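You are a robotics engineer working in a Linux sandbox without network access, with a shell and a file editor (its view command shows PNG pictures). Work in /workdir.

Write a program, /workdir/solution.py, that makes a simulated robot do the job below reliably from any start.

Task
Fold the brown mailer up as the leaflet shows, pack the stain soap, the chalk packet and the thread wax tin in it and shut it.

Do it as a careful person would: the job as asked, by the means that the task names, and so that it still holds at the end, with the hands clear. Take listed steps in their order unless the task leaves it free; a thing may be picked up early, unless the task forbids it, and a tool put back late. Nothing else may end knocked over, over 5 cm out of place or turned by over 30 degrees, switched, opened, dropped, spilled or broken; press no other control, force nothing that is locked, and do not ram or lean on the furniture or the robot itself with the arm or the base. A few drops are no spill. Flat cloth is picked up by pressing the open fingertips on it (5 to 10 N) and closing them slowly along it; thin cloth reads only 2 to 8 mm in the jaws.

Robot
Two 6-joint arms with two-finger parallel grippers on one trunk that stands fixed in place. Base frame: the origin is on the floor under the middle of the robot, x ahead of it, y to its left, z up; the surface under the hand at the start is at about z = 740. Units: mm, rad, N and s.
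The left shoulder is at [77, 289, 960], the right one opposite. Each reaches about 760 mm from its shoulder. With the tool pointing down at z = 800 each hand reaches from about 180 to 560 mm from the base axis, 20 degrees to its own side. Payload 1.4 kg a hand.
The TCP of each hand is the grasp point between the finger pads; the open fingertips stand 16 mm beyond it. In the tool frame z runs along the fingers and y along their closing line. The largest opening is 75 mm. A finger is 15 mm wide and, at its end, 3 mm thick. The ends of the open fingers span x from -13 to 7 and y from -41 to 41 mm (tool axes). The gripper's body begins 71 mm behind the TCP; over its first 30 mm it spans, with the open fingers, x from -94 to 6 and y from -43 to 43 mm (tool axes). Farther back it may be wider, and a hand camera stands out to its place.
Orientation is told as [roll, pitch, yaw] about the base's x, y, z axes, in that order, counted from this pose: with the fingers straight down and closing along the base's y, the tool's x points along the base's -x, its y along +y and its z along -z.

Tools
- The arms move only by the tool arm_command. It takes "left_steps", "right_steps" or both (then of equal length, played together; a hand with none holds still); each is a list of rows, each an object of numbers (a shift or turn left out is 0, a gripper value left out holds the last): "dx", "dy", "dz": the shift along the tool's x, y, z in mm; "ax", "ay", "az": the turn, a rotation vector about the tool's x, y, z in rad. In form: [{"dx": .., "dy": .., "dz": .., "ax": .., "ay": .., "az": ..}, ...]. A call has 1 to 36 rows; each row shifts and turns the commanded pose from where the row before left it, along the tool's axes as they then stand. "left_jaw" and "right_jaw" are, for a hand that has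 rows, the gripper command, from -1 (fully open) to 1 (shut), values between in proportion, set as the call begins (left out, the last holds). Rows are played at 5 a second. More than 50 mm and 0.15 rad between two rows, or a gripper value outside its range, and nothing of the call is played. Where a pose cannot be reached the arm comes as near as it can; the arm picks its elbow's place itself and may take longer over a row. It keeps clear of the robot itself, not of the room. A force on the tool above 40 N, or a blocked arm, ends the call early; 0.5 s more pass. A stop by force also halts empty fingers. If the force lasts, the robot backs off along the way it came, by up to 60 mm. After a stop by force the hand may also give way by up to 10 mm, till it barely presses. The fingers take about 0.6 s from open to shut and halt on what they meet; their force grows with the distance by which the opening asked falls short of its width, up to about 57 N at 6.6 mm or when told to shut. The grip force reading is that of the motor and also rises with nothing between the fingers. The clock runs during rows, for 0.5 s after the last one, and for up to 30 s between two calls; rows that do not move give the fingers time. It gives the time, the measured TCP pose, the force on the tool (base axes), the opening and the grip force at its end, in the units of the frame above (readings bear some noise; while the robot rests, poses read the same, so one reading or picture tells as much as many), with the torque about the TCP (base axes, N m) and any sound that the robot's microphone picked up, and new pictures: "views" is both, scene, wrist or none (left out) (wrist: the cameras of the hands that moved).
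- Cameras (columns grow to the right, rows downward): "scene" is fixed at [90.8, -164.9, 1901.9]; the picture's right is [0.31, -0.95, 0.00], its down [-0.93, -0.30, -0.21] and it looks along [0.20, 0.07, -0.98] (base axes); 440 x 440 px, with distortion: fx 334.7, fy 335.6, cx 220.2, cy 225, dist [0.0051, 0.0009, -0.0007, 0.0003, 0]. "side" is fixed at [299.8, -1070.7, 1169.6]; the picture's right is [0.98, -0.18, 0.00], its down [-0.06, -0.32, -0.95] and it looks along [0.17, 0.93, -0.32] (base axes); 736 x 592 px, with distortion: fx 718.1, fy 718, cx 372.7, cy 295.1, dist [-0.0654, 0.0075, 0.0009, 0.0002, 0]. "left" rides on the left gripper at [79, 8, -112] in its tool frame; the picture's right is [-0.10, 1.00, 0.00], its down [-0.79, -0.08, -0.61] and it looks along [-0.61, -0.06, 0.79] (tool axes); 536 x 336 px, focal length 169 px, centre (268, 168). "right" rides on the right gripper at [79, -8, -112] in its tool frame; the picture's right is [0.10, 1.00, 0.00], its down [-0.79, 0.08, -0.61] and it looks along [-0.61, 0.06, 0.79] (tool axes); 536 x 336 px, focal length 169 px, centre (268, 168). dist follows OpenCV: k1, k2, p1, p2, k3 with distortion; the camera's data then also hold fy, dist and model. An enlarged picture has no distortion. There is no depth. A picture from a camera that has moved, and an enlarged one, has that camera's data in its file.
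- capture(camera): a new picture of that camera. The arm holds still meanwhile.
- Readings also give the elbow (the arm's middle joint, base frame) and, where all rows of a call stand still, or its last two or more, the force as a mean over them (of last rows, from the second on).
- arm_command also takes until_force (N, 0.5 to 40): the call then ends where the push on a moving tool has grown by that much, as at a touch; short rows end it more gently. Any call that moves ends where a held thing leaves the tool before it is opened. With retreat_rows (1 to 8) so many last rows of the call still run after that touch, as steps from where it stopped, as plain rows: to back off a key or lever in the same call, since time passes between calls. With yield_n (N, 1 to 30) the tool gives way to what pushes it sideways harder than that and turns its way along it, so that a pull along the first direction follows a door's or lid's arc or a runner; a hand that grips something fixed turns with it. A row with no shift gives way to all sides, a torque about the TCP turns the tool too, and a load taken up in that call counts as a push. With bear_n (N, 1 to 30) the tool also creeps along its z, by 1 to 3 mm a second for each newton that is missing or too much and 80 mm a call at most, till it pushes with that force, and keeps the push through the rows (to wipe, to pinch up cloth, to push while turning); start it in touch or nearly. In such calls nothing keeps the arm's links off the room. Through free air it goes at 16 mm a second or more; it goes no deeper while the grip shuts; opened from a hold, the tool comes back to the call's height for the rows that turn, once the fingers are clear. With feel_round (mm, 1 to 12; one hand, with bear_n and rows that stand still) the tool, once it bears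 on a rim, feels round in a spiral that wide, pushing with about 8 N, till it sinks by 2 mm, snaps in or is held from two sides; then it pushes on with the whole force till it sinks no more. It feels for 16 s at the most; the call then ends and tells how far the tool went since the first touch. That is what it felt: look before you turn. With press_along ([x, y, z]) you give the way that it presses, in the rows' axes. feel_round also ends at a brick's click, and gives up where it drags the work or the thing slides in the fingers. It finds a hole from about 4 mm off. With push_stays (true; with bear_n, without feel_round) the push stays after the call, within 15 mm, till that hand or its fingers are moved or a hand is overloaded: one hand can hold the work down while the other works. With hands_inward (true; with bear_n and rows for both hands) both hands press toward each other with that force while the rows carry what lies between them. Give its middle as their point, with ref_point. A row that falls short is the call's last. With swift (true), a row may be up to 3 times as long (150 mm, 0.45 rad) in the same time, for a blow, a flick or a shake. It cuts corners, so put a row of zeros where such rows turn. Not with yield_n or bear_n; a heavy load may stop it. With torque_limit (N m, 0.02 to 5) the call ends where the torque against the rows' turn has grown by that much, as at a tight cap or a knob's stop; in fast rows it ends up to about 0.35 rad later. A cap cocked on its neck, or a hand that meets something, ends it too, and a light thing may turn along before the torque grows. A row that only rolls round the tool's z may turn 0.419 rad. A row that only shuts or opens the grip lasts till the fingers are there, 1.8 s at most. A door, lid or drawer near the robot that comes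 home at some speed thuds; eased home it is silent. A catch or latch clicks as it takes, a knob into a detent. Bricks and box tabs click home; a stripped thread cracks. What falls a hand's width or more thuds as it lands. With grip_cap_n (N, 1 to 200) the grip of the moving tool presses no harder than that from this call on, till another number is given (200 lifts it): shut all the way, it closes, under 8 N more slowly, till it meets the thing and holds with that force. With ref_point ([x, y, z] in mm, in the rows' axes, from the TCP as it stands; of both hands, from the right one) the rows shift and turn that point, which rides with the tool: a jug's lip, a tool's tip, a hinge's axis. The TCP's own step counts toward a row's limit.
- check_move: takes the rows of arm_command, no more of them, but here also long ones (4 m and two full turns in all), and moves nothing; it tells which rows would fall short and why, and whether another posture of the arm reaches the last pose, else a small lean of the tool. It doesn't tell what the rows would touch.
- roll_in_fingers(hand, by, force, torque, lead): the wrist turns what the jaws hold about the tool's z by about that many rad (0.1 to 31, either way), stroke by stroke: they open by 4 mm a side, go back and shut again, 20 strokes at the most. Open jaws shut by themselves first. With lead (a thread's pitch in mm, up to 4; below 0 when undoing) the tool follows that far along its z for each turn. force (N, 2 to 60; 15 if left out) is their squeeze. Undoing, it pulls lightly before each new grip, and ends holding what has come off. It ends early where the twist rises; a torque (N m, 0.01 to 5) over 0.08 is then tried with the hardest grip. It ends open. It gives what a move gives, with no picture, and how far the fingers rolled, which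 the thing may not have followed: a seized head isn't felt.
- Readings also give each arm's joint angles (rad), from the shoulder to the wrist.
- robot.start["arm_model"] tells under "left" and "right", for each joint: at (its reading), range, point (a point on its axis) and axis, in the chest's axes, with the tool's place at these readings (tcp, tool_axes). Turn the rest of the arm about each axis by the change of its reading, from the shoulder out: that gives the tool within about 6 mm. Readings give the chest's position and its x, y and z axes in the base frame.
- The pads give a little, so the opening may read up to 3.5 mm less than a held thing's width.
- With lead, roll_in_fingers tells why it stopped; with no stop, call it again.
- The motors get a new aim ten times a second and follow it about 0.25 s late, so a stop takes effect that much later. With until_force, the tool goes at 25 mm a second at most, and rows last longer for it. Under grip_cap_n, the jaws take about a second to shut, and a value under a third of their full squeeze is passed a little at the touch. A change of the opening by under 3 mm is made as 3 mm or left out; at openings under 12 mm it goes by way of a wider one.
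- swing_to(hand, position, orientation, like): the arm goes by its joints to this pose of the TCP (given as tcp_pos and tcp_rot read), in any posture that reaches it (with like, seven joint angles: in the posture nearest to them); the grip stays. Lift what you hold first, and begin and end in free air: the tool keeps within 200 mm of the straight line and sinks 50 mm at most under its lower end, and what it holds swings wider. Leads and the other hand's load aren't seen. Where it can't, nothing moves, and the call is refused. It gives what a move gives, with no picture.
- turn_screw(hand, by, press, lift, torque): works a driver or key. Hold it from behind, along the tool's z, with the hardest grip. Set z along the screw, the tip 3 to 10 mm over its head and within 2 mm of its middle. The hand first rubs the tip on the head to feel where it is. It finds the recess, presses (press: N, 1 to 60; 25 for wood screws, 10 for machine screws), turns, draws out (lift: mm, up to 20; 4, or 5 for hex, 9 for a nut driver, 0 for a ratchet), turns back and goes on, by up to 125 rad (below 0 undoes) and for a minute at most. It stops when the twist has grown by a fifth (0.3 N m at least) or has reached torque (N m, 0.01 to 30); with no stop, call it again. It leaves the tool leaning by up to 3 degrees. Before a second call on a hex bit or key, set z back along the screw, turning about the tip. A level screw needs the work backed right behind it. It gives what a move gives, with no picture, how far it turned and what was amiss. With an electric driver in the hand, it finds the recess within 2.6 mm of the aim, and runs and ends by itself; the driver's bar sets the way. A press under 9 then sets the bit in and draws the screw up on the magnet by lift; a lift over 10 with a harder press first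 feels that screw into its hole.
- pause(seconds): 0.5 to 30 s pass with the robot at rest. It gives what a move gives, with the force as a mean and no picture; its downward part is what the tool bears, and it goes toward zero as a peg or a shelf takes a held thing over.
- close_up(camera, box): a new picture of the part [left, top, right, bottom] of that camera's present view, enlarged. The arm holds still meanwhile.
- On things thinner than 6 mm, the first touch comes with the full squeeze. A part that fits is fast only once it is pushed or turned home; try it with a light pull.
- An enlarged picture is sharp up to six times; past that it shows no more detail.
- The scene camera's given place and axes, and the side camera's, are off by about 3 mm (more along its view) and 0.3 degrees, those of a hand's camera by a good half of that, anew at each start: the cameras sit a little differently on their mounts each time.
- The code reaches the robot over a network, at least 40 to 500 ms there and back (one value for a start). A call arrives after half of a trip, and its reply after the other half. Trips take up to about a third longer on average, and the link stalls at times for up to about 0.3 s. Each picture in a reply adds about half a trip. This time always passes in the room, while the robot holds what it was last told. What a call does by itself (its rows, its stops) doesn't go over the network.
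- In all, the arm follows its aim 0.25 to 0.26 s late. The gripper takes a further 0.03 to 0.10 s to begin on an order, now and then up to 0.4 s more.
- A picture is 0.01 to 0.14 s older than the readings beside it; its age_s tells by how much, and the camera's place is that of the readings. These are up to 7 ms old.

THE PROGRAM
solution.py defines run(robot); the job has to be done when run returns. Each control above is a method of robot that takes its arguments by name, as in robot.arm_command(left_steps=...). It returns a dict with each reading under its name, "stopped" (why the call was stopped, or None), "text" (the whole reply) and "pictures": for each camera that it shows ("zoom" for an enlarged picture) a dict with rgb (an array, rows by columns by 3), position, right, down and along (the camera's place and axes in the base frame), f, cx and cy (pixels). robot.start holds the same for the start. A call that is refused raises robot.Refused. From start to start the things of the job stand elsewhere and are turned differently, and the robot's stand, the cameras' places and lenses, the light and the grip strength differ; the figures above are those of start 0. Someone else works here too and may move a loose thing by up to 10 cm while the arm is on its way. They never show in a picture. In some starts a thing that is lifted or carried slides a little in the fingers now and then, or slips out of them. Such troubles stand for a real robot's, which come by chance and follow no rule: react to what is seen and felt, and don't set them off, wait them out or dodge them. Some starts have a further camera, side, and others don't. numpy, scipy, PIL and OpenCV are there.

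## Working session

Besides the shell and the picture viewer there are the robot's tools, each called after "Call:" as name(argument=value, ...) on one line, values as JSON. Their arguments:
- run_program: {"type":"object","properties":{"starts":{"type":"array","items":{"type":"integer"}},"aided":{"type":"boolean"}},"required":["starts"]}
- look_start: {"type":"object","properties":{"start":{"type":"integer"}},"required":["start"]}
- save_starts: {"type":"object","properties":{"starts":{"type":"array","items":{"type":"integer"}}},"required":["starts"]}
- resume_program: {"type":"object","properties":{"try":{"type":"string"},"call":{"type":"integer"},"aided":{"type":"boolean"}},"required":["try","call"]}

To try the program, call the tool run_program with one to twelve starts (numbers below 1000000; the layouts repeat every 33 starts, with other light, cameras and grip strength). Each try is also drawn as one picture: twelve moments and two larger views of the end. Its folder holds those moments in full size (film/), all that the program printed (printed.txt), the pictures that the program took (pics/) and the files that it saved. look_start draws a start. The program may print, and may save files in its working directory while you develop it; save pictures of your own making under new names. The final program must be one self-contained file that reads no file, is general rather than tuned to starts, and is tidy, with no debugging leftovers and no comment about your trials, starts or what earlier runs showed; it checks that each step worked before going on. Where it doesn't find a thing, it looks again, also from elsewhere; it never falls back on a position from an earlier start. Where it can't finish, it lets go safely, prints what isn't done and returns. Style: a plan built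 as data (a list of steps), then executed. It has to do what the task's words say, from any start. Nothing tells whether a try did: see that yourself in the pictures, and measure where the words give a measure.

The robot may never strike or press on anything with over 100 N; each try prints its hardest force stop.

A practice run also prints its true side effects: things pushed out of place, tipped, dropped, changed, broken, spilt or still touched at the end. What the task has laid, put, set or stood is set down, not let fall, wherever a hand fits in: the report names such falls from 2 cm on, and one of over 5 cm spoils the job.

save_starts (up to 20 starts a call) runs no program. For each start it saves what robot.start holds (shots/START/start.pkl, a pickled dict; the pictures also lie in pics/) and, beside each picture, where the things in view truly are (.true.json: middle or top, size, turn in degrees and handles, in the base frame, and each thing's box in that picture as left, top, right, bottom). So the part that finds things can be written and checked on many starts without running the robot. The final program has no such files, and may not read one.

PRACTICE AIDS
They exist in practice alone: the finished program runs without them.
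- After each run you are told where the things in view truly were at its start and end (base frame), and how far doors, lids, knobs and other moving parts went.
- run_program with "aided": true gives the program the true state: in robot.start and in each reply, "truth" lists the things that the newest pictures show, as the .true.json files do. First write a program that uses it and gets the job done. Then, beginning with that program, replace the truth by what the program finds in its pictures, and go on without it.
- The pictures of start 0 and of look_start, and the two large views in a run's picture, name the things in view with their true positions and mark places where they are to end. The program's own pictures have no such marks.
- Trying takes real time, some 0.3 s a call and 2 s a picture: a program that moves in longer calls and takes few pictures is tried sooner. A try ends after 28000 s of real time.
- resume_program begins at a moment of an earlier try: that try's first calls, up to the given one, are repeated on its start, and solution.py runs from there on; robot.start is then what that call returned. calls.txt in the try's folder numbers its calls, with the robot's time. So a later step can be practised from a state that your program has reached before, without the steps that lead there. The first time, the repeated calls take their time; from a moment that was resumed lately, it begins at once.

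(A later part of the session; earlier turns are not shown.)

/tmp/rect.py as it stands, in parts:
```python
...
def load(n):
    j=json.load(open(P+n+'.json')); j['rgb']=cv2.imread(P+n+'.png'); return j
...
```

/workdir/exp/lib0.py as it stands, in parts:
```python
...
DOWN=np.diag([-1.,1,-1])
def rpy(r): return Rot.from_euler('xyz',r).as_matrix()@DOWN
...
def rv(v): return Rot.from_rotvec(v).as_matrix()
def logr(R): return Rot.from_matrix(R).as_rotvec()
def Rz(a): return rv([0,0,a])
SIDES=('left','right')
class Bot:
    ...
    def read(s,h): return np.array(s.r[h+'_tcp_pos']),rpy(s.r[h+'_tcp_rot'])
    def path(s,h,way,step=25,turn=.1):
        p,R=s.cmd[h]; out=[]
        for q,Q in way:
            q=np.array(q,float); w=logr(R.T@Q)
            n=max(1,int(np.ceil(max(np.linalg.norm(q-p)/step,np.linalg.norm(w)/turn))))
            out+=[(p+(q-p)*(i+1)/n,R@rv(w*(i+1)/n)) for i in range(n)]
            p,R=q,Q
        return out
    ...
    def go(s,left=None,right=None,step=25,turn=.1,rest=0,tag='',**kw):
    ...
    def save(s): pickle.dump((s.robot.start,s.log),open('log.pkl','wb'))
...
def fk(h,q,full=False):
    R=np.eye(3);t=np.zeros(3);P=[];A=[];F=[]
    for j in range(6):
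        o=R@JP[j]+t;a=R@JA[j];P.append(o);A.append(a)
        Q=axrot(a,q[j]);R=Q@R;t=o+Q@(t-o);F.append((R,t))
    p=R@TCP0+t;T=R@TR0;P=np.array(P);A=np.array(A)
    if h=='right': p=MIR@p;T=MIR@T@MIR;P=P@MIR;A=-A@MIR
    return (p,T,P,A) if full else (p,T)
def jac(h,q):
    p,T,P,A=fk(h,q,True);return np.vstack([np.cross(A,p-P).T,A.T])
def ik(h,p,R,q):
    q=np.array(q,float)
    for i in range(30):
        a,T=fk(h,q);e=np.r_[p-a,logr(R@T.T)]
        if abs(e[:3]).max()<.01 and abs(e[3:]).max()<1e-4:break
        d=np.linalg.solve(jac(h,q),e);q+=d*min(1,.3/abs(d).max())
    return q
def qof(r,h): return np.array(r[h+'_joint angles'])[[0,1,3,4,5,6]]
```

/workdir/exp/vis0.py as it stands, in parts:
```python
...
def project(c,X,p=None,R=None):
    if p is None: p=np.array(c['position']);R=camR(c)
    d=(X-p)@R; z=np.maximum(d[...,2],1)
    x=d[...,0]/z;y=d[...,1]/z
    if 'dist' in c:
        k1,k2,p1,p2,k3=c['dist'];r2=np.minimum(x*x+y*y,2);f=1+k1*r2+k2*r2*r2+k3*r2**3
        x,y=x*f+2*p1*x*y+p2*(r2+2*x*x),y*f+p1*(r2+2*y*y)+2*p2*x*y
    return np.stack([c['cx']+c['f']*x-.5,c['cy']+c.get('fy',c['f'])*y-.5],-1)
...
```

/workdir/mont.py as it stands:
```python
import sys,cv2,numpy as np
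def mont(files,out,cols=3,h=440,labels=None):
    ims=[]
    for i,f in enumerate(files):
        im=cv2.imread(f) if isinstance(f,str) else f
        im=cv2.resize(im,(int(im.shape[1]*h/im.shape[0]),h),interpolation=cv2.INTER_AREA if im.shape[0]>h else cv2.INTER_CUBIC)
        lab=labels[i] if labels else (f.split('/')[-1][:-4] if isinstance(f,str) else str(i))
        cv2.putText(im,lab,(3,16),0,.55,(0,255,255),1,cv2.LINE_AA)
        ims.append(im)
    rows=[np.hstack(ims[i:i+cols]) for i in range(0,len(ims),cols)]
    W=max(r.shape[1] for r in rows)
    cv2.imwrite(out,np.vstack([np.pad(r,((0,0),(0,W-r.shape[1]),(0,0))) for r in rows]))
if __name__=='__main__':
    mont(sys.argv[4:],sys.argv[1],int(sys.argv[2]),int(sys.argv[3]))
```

```bash
cd /workdir; cat > /tmp/col.py <<'E'
exec(open('exp/lib0.py').read());exec(open('exp/vis0.py').read())
import json,glob
st,log=pickle.load(open('runs/004_start11/log.pkl','rb'))
for t,c,r in log:
    if t=='cal' and 37<r['time']<39: print(r['text'][:1500], [k for k in r])
for s in range(20):
    d=pickle.load(open(f'shots/{s}/start.pkl','rb'))
    out=[]
    for cam in ('scene','left','right'):
        c=d['pictures'][cam];im=c['rgb'].astype(float)
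        T={t['name']:t for t in json.load(open(f'shots/{s}/pics/000_scene.true.json'))['things']}
        m=T['brown mailer'];R=Rz(np.radians(m['yaw']))
        g=np.array([[x,y,2] for x in range(-80,81,10) for y in range(-100,240,10)])@R.T+m['centre']
        uv=project(c,g).round().astype(int);ok=(uv>=0).all(1)&(uv<im.shape[1::-1]).all(1)
        v=im[uv[ok,1],uv[ok,0]];v=v[(v[:,0]>v[:,2]*1.2)&(v[:,0]>v[:,1]*.9)]
        gr=im[(im[...,1]>im[...,0]*1.3)&(im[...,1]>im[...,2]*1.1)&(im[...,1]>40)]
        a=np.median(v,0) if len(v) else np.ones(3);b=np.median(gr,0)
        out.append(f'{a[1]:3.0f} {np.log(a[0]/a[1]):.2f} {np.log(a[2]/a[1]):.2f} | {b[1]:3.0f} {np.log(b[0]/b[1]):.2f} {np.log(b[2]/b[1]):.2f}')
    print(s,' || '.join(out))
E
python3 /tmp/col.py
cat > exp/e3.py <<'E'
def run(robot):
    b=Bot(robot)
    b.go(left=[([250,400,950],DOWN)],right=[([350,-350,900],DOWN)],rest=3)
    c=robot.start['pictures']['side']
    v=np.array([350,-350])-c['position'][:2];a=np.arctan2(v[1],v[0])-np.pi/2
    z=c['position'][2]-130
    for yaw,jaw in ((0,-1),(np.pi/2,-1),(np.pi/2,1),(0,1)):
        b.go(right=[([350,-350,min(z,900)],Rz(a+yaw)@DOWN)],rest=5,right_jaw=jaw)
        u=project(c,b.read('right')[0]+[0,0,95])
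        r=robot.close_up(camera='side',box=[int(u[0]-170),int(max(0,u[1]-137)),int(u[0]+170),int(max(0,u[1]-137))+274])
        b.log.append(('z',{},r))
        r=robot.close_up(camera='right',box=[130,110,410,285])
        b.log.append(('w',{},r))
    b.save()
E
cat exp/lib0.py exp/vis0.py exp/e3.py > solution.py
```

```text
time: 38.7
left_tcp_pos: [448.5, -29.0, 878.7]
left_tcp_rot: [-0.131, -0.135, -0.3]
left_wrist_force: [-7.1, 4.5, -1.6]
left_torque: [-0.35, -0.37, 0.06]
left_grip_width: 75.0
left_grip_force: 0.0
left_joint angles: [0.648, 1.178, 0.0, 0.394, 1.4, 1.494, 0.346]
left_elbow: [270.2, 141.0, 1061.0]
left hand out of reach, approached as far as the arm can: row 10 (row 10: joint 4 at its end (1 is at the shoulder); short by 15.0 mm and 0.14 rad)
right_tcp_pos: [248.4, -398.0, 951.2]
right_tcp_rot: [-0.002, 0.012, -0.012]
right_wrist_force: [1.8, -1.0, 1.3]
right_torque: [-0.03, 0.06, -0.08]
right_grip_width: 75.0
right_grip_force: 0.1
right_joint angles: [-0.398, -0.058, 0.0, 1.998, 1.211, 1.578, -0.386]
right_elbow: [64.0, -301.9, 1223.8]
left joints allow a turn about the tool's z of: [0.175, -1.745]
chest position: [0.1, 0.2, 960.1]
chest axes: [[1.0, 0.0, 0.0], [0.0, 1.0, 0.0], [0.0, 0.0, 1.0]] ['stopped', 'text', 'time', 'left_tcp_pos', 'left_tcp_rot', 'left_wrist_force', 'left_torque', 'left_grip_width', 'left_grip_force', 'left_joint angles', 'left_elbow', 'left hand out of reach, approached as far as the arm can', 'right_tcp_pos', 'right_tcp_rot', 'right_wrist_force', 'right_torque', 'right_grip_width', 'right_grip_force', 'right_joint angles', 'right_elbow', "left joints allow a turn about the tool's z of", 'chest position', 'chest axes', 'truth', 'pictures']
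0 128 0.14 -0.29 |  93 -0.60 -0.28 || 105 0.17 -0.31 |  76 -0.62 -0.32 || 139 0.16 -0.27 |  91 -0.58 -0.29
1 120 0.23 -0.38 |  81 -0.50 -0.41 || 127 0.15 -0.32 |  73 -0.60 -0.38 ||  98 0.18 -0.34 |  69 -0.62 -0.36
2 161 0.15 -0.35 | 101 -0.54 -0.38 || 148 0.18 -0.36 |  90 -0.55 -0.42 || 147 0.19 -0.33 |  95 -0.53 -0.36
3 161 0.15 -0.29 |  96 -0.54 -0.33 || 147 0.15 -0.28 |  60 -0.60 -0.38 || 184 0.13 -0.26 |  89 -0.60 -0.35
4 121 0.15 -0.23 |  82 -0.62 -0.26 || 158 0.11 -0.23 |  91 -0.62 -0.29 || 150 0.11 -0.22 | 101 -0.63 -0.25
5 155 0.18 -0.31 |  94 -0.52 -0.34 || 141 0.16 -0.29 |  54 -0.55 -0.33 || 134 0.15 -0.28 |  58 -0.59 -0.35
6 152 0.08 -0.29 |  87 -0.66 -0.32 || 140 0.11 -0.28 |  75 -0.68 -0.35 || 155 0.13 -0.29 |  89 -0.62 -0.35
7 146 0.15 -0.29 |  83 -0.57 -0.36 || 162 0.10 -0.25 |  82 -0.62 -0.31 || 172 0.12 -0.25 |  94 -0.61 -0.32
8 110 0.19 -0.33 |  62 -0.54 -0.39 || 118 0.14 -0.29 |  59 -0.61 -0.34 || 144 0.16 -0.32 |  58 -0.56 -0.37
9 158 0.14 -0.23 |  94 -0.55 -0.25 || 152 0.14 -0.24 |  63 -0.59 -0.27 || 151 0.12 -0.25 |  87 -0.62 -0.29
10 170 0.12 -0.27 |  99 -0.57 -0.30 || 178 0.14 -0.30 |  92 -0.59 -0.41 || 172 0.12 -0.24 |  93 -0.60 -0.31
11 175 0.12 -0.25 | 105 -0.59 -0.30 || 174 0.11 -0.25 |  74 -0.59 -0.30 || 167 0.14 -0.27 | 101 -0.57 -0.32
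12 131 0.12 -0.23 |  86 -0.58 -0.25 || 119 0.16 -0.27 |  69 -0.62 -0.32 || 182 0.11 -0.22 | 109 -0.60 -0.27
13 148 0.15 -0.30 |  86 -0.56 -0.36 || 157 0.12 -0.28 |  78 -0.62 -0.37 || 173 0.11 -0.27 | 101 -0.59 -0.34
14 150 0.10 -0.29 |  83 -0.61 -0.32 || 175 0.09 -0.25 |  67 -0.62 -0.27 || 167 0.14 -0.30 |  76 -0.57 -0.38
15 172 0.06 -0.23 | 100 -0.63 -0.27 || 154 0.16 -0.27 |  77 -0.58 -0.37 || 168 0.14 -0.27 |  89 -0.60 -0.35
16 172 0.10 -0.21 | 102 -0.62 -0.24 || 184 0.15 -0.28 |  82 -0.54 -0.36 || 167 0.13 -0.26 |  83 -0.59 -0.34
17 210 0.12 -0.24 | 124 -0.54 -0.28 || 171 0.12 -0.26 |  70 -0.56 -0.30 || 189 0.11 -0.23 | 114 -0.59 -0.29
18 125 0.13 -0.26 |  79 -0.61 -0.31 || 160 0.11 -0.25 |  81 -0.63 -0.33 || 132 0.09 -0.28 |  70 -0.66 -0.34
19 120 0.16 -0.30 |  86 -0.56 -0.33 || 165 0.16 -0.28 |  72 -0.56 -0.34 || 151 0.15 -0.27 |  82 -0.58 -0.33
```

Call:
run_program(starts=[0])

```text
start 0: the program ran to its end; ended at 18 s after 13 calls; force stops 0; side effects: none; picture: runs/006_start0/film.png
truly, at the start (base frame, mm): brown mailer middle [279.0, -58.0, 741.0], turned -91.0 degrees; stain soap middle [239.0, 310.0, 749.0], turned 39.0 degrees; brown mailer inside top [283.0, -59.0, 743.0], turned -91.0 degrees; chalk packet middle [567.0, 89.0, 748.0], turned -180.0 degrees; thread wax tin middle [414.0, -346.0, 748.0], turned 39.0 degrees; brown mailer right back ear middle [371.0, -188.0, 741.0], turned to 0.0 degrees (shut 90.0, open 0.0); brown mailer left wall top middle [284.0, 117.0, 741.0], turned to 0.0 degrees (shut 90.0, open 0.0); brown mailer left inner wall middle [285.0, 155.0, 741.0], turned to 0.0 degrees (shut 90.0, open 0.0); brown mailer left outer wall middle [283.0, 80.0, 741.0], turned to 0.0 degrees (shut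 90.0, open 0.0); brown mailer right outer wall middle [276.0, -196.0, 741.0], turned to 0.0 degrees (shut 90.0, open 0.0); brown mailer left back ear middle [377.0, 67.0, 741.0], turned to 0.0 degrees (shut 90.0, open 0.0); brown mailer right wall top middle [275.0, -234.0, 741.0], turned to 0.0 degrees (shut 90.0, open 0.0); brown mailer right inner wall middle [274.0, -271.0, 741.0], turned to 0.0 degrees (shut 90.0, open 0.0); brown mailer right lid wing middle [467.0, -181.0, 741.0], turned to 0.0 degrees (shut 90.0, open 0.0); brown mailer back wall middle [375.0, -61.0, 741.0], turned to -0.0 degrees (shut 90.0, open 0.0); brown mailer left front ear middle [188.0, 71.0, 741.0], turned to -0.0 degrees (shut 90.0, open 0.0)
truly, at the end (base frame, mm): brown mailer middle [279.0, -58.0, 741.0], turned -91.0 degrees; stain soap middle [239.0, 310.0, 749.0], turned 39.0 degrees; brown mailer inside top [283.0, -59.0, 743.0], turned -91.0 degrees; chalk packet middle [567.0, 89.0, 748.0], turned -180.0 degrees; thread wax tin middle [414.0, -346.0, 748.0], turned 39.0 degrees; brown mailer right inner wall middle [274.0, -271.0, 741.0], turned to 0.0 degrees (shut 90.0, open 0.0); brown mailer right wall top middle [275.0, -234.0, 741.0], turned to 0.0 degrees (shut 90.0, open 0.0); brown mailer right back ear middle [371.0, -188.0, 741.0], turned to 0.0 degrees (shut 90.0, open 0.0); brown mailer right outer wall middle [276.0, -196.0, 741.0], turned to 0.0 degrees (shut 90.0, open 0.0); brown mailer right lid wing middle [467.0, -181.0, 741.0], turned to 0.0 degrees (shut 90.0, open 0.0); brown mailer right front ear middle [181.0, -184.0, 741.0], turned to -0.0 degrees (shut 90.0, open 0.0); brown mailer left inner wall middle [285.0, 155.0, 741.0], turned to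 0.0 degrees (shut 90.0, open 0.0); brown mailer back wall middle [375.0, -61.0, 741.0], turned to -0.0 degrees (shut 90.0, open 0.0); brown mailer lid middle [470.0, -63.0, 741.0], turned to -0.0 degrees (shut 90.0, open 0.0); brown mailer left wall top middle [284.0, 117.0, 741.0], turned to 0.0 degrees (shut 90.0, open 0.0); brown mailer front wall middle [184.0, -56.0, 741.0], turned to 0.0 degrees (shut 90.0, open 0.0)
truly, parts that move: brown mailer right back ear turns from 90 (shut) to 0 (open) degrees: 0 at the start, 0 to 0 on the way, 0 at the end; brown mailer left wall top turns from 90 (shut) to 0 (open) degrees: 0 at the start, 0 to 0 on the way, 0 at the end; brown mailer left inner wall turns from 90 (shut) to 0 (open) degrees: 0 at the start, 0 to 0 on the way, 0 at the end; brown mailer left outer wall turns from 90 (shut) to 0 (open) degrees: 0 at the start, 0 to 0 on the way, 0 at the end; brown mailer right outer wall turns from 90 (shut) to 0 (open) degrees: 0 at the start, 0 to 0 on the way, 0 at the end; brown mailer left back ear turns from 90 (shut) to 0 (open) degrees: 0 at the start, 0 to 0 on the way, 0 at the end; brown mailer right wall top turns from 90 (shut) to 0 (open) degrees: 0 at the start, 0 to 0 on the way, 0 at the end; brown mailer right inner wall turns from 90 (shut) to 0 (open) degrees: 0 at the start, 0 to 0 on the way, 0 at the end
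   3.6            l cmd[250. 400. 950.] err[-0.1 -0.3 -0.3] rerr[0.4  0.8  0.51] F[ 1.1 -0.3 -0.6] w74.9
   3.6            r cmd[ 350. -350.  900.] err[2.2 2.3 8.7] rerr[ 0.11 -1.09 -0.63] F[0.4 0.3 2.3] w74.9
   5.4            r cmd[ 350. -350.  900.] err[1.7 1.8 7.8] rerr[ 0.11 -1.04  1.18] F[-0.7  1.2  1.5] w74.9
  10.4            r cmd[ 350. -350.  900.] err[-0.5 -0.7 -2.7] rerr[ 0.26  1.19 -0.87] F[ 4.7 -0.2  0.8] w74.9
  12.8            r cmd[ 350. -350.  900.] err[-0.1 -0.6 -2.9] rerr[ 0.43  1.06 -0.81] F[ 5.1 -0.5  0.3] w0.0
  18.0            r cmd[ 350. -350.  900.] err[-1.1  2.9  0. ] rerr[ 0.15 -0.41  1.01] F[-5.2  1.2 -1.6] w0.0
```

```bash
cd /workdir; cat > /tmp/grip.py <<'E'
import sys; sys.path.insert(0,'.')
exec(open('exp/lib0.py').read());exec(open('exp/vis0.py').read())
from mont import mont
st,log=pickle.load(open('runs/006_start0/log.pkl','rb'))
ims=[];k=0;w=[]
for t,c,r in log:
    if t=='z':
        c=r['pictures']['zoom'];im=c['rgb'][:,:,::-1].copy();im=(255*(im/255.)**.6).astype(np.uint8)
        p=np.array(last['right_tcp_pos']);R=rpy(last['right_tcp_rot'])
        ax=0 if k in(0,3) else 1
        for a in range(-100,101,20):
            for z in range(16,-230,-20):
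                v=np.zeros(3);v[ax]=a;v[2]=z
                u=project(c,p+R@v);cv2.circle(im,(int(u[0]),int(u[1])),2,(0,0,255) if a==0 or z==16 else (0,255,255),-1)
        ims.append(im);k+=1
    elif t=='w': w.append(r['pictures']['zoom']['rgb'][:,:,::-1].copy())
    else: last=r
mont(ims,'v/a.png',2,590);mont(w[1:3],'v/b.png',2,335)
E
python3 /tmp/grip.py
```

```text
(no output)
```

View /workdir/v/a.png

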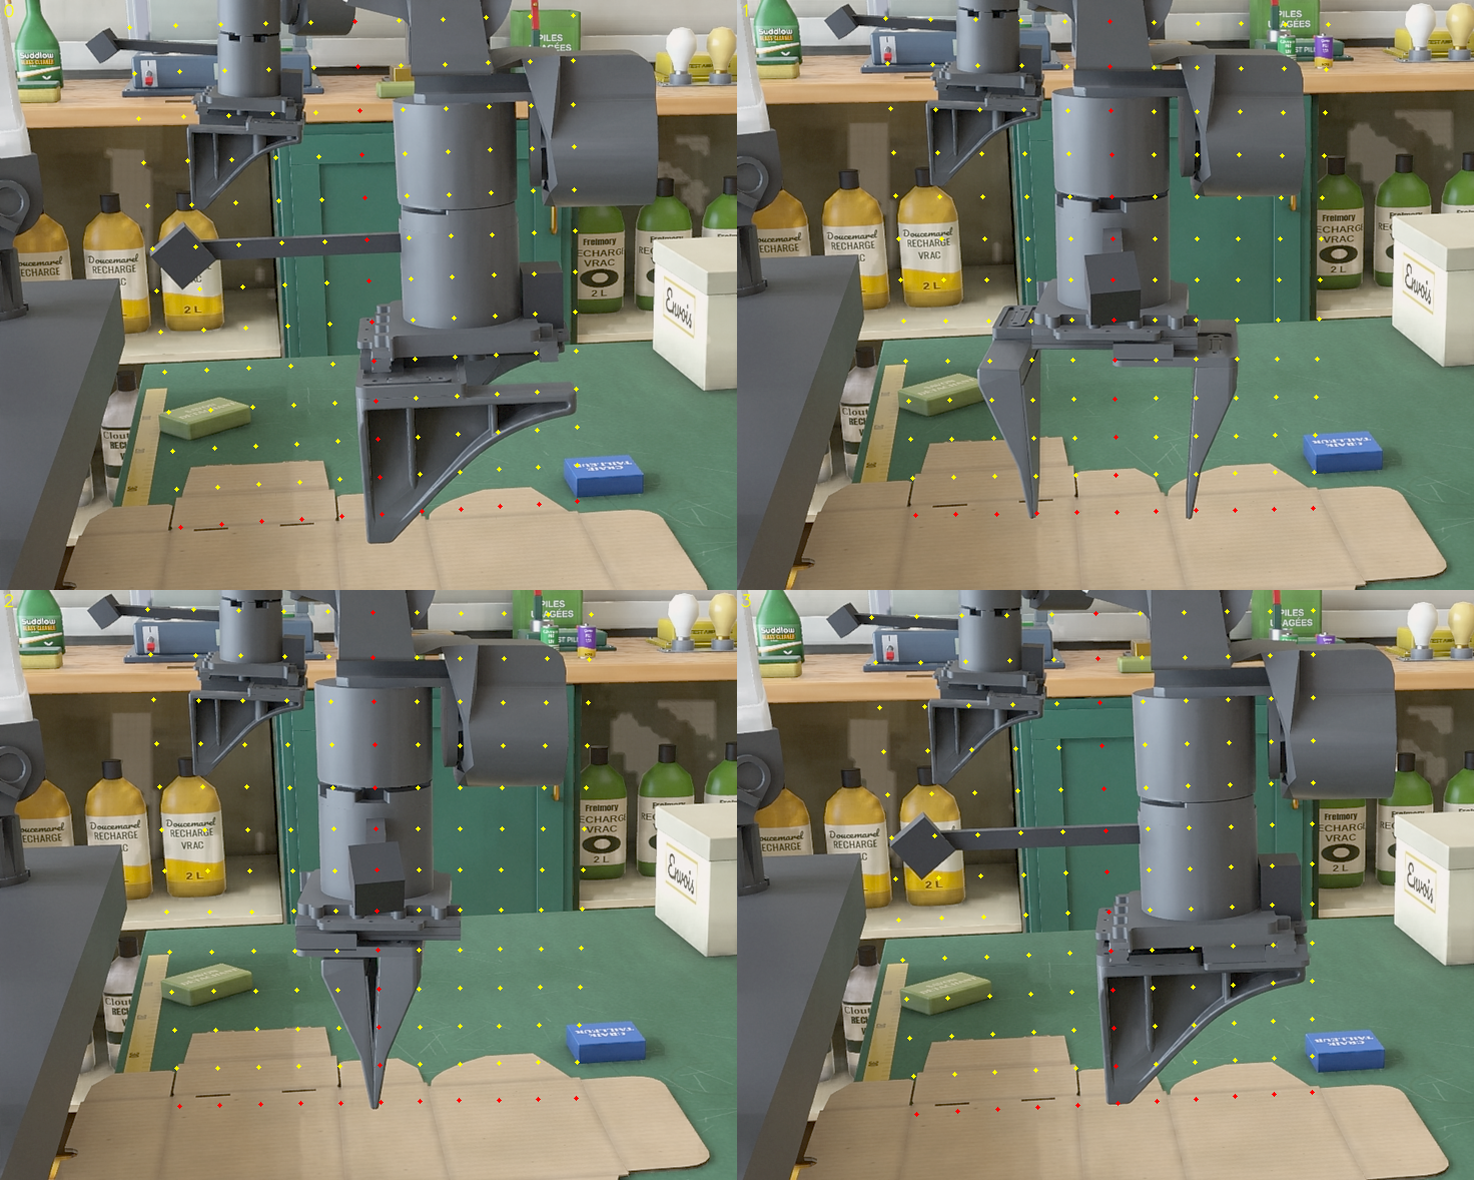

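View /workdir/v/b.png

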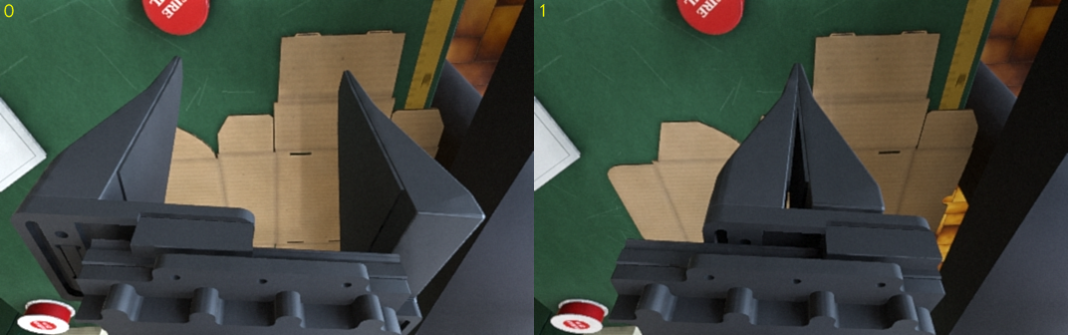

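```bash
cd /workdir; cat > /tmp/fr.py <<'E'
exec(open('exp/lib0.py').read());exec(open('exp/vis0.py').read())
def grav(h,q):
    tp,TR,P,A=fk(h,q,True)
    cg=tp+TR@[-40,0,-110]
    pts=[(P[1]+P[2])/2,(P[2]+P[3])/2,P[4],cg];ms=[1.2,1.,.7,.8];first=[1,2,3,5]
    return np.array([sum(m*np.cross(x-P[j],[0,0,-9.81])@A[j]/1000 for x,m,f in zip(pts,ms,first) if f>=j) for j in range(6)])
for s in (11,16):
  st,log=pickle.load(open(f'runs/005_start{s}/log.pkl','rb'))
  for h in SIDES:
    S=[]
    for (t0,c0,r0),(t,c,r) in zip(log,log[1:]):
        if h not in r['pictures'] or not t: continue
        q=qof(r,h);qc=ik(h,*c[h],q)
        p0,R0=c0[h];p1,R1=c[h]
        k=min(1,20/np.linalg.norm(p1-p0))
        qb=ik(h,p1+(p0-p1)*k,rv(logr(R0@R1.T)*k)@R1,qc)
        J=jac(h,q);J[:3]/=1000
        S.append((np.degrees(qc-q),np.degrees(qc-qb),grav(h,q),t=='cal',J,np.r_[r[h+'_wrist_force'],r[h+'_torque']],q))
    print(s,h)
    for j in range(6):
        T=[x for x in S if x[3] and abs(x[1][j])>.4 and x[6][2]>.9]
        A=np.array([[1,np.sign(x[1][j])]+([x[2][j]*np.sign(x[1][j]),x[2][j]] if j==1 else []) for x in T]);y=np.array([x[0][j] for x in T])
        k=np.linalg.lstsq(A,y,rcond=None)[0];print('  j',j+1,len(T),k,(y-A@k).std().round(2),end='')
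    print()
    A=np.concatenate([-(np.linalg.inv(x[4].T)*np.radians(x[0]))[:3] for x in S]);y=np.concatenate([x[5][:3] for x in S])
    k=np.linalg.lstsq(A,y,rcond=None)[0];print('  kp',k,(y-A@k).std())
    A=np.concatenate([-(np.linalg.inv(x[4].T)*np.radians(x[0]))[3:] for x in S]);y=np.concatenate([x[5][3:] for x in S])
    k=np.linalg.lstsq(A,y,rcond=None)[0];print('  kp',k,(y-A@k).std())
E
python3 /tmp/fr.py
```

```text
11 left
  j 1 26 [-0.09  0.1 ] 0.25  j 2 28 [-0.57 -0.53  0.21  0.03] 0.48  j 3 26 [-0.05  1.02] 0.43  j 4 26 [-0.21  0.81] 0.64  j 5 25 [-0.    0.89] 0.23  j 6 25 [-0.1   0.78] 0.21
  kp [32.83 41.58 -9.01 11.03  0.5  -2.67] 1.8628115167822312
  kp [-2.52  0.25 -0.92  2.35  3.38  2.84] 0.029132448941798433
11 right
  j 1 28 [0.1  0.12] 0.2  j 2 27 [-0.29 -0.37  0.18  0.  ] 0.72  j 3 30 [-0.32  0.89] 0.6  j 4 27 [-0.21  0.8 ] 0.4  j 5 27 [-0.07  0.81] 0.24  j 6 27 [0.05 0.92] 0.18
  kp [19.51 34.82 18.3   4.1   6.48  5.27] 1.3053853352738485
  kp [-5.46  0.09  0.22  1.73  3.24  3.13] 0.03500789988533205
16 left
  j 1 26 [-0.07  0.25] 0.28  j 2 28 [-0.31 -0.28  0.19 -0.02] 0.49  j 3 26 [0.13 0.86] 0.36  j 4 26 [-0.32  0.81] 0.42  j 5 25 [-0.    0.89] 0.27  j 6 25 [-0.16  0.82] 0.2
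  kp [24.99 34.9   8.74  1.88 13.84  4.66] 1.4862720139313075
  kp [-4.39  0.44 -0.57  1.73  4.    2.8 ] 0.033120112167143806
16 right
  j 1 28 [0.04 0.24] 0.21  j 2 27 [-0.44 -0.18  0.16  0.  ] 0.52  j 3 30 [-0.17  0.86] 0.42  j 4 27 [-0.19  0.78] 0.33  j 5 27 [-0.1  0.9] 0.27  j 6 27 [0.07 0.75] 0.18
  kp [26.83 36.47 26.62  3.07  3.9   4.82] 0.8062460914948559
  kp [-4.75  0.08  0.43  1.66  3.49  3.4 ] 0.03265099634648586
```

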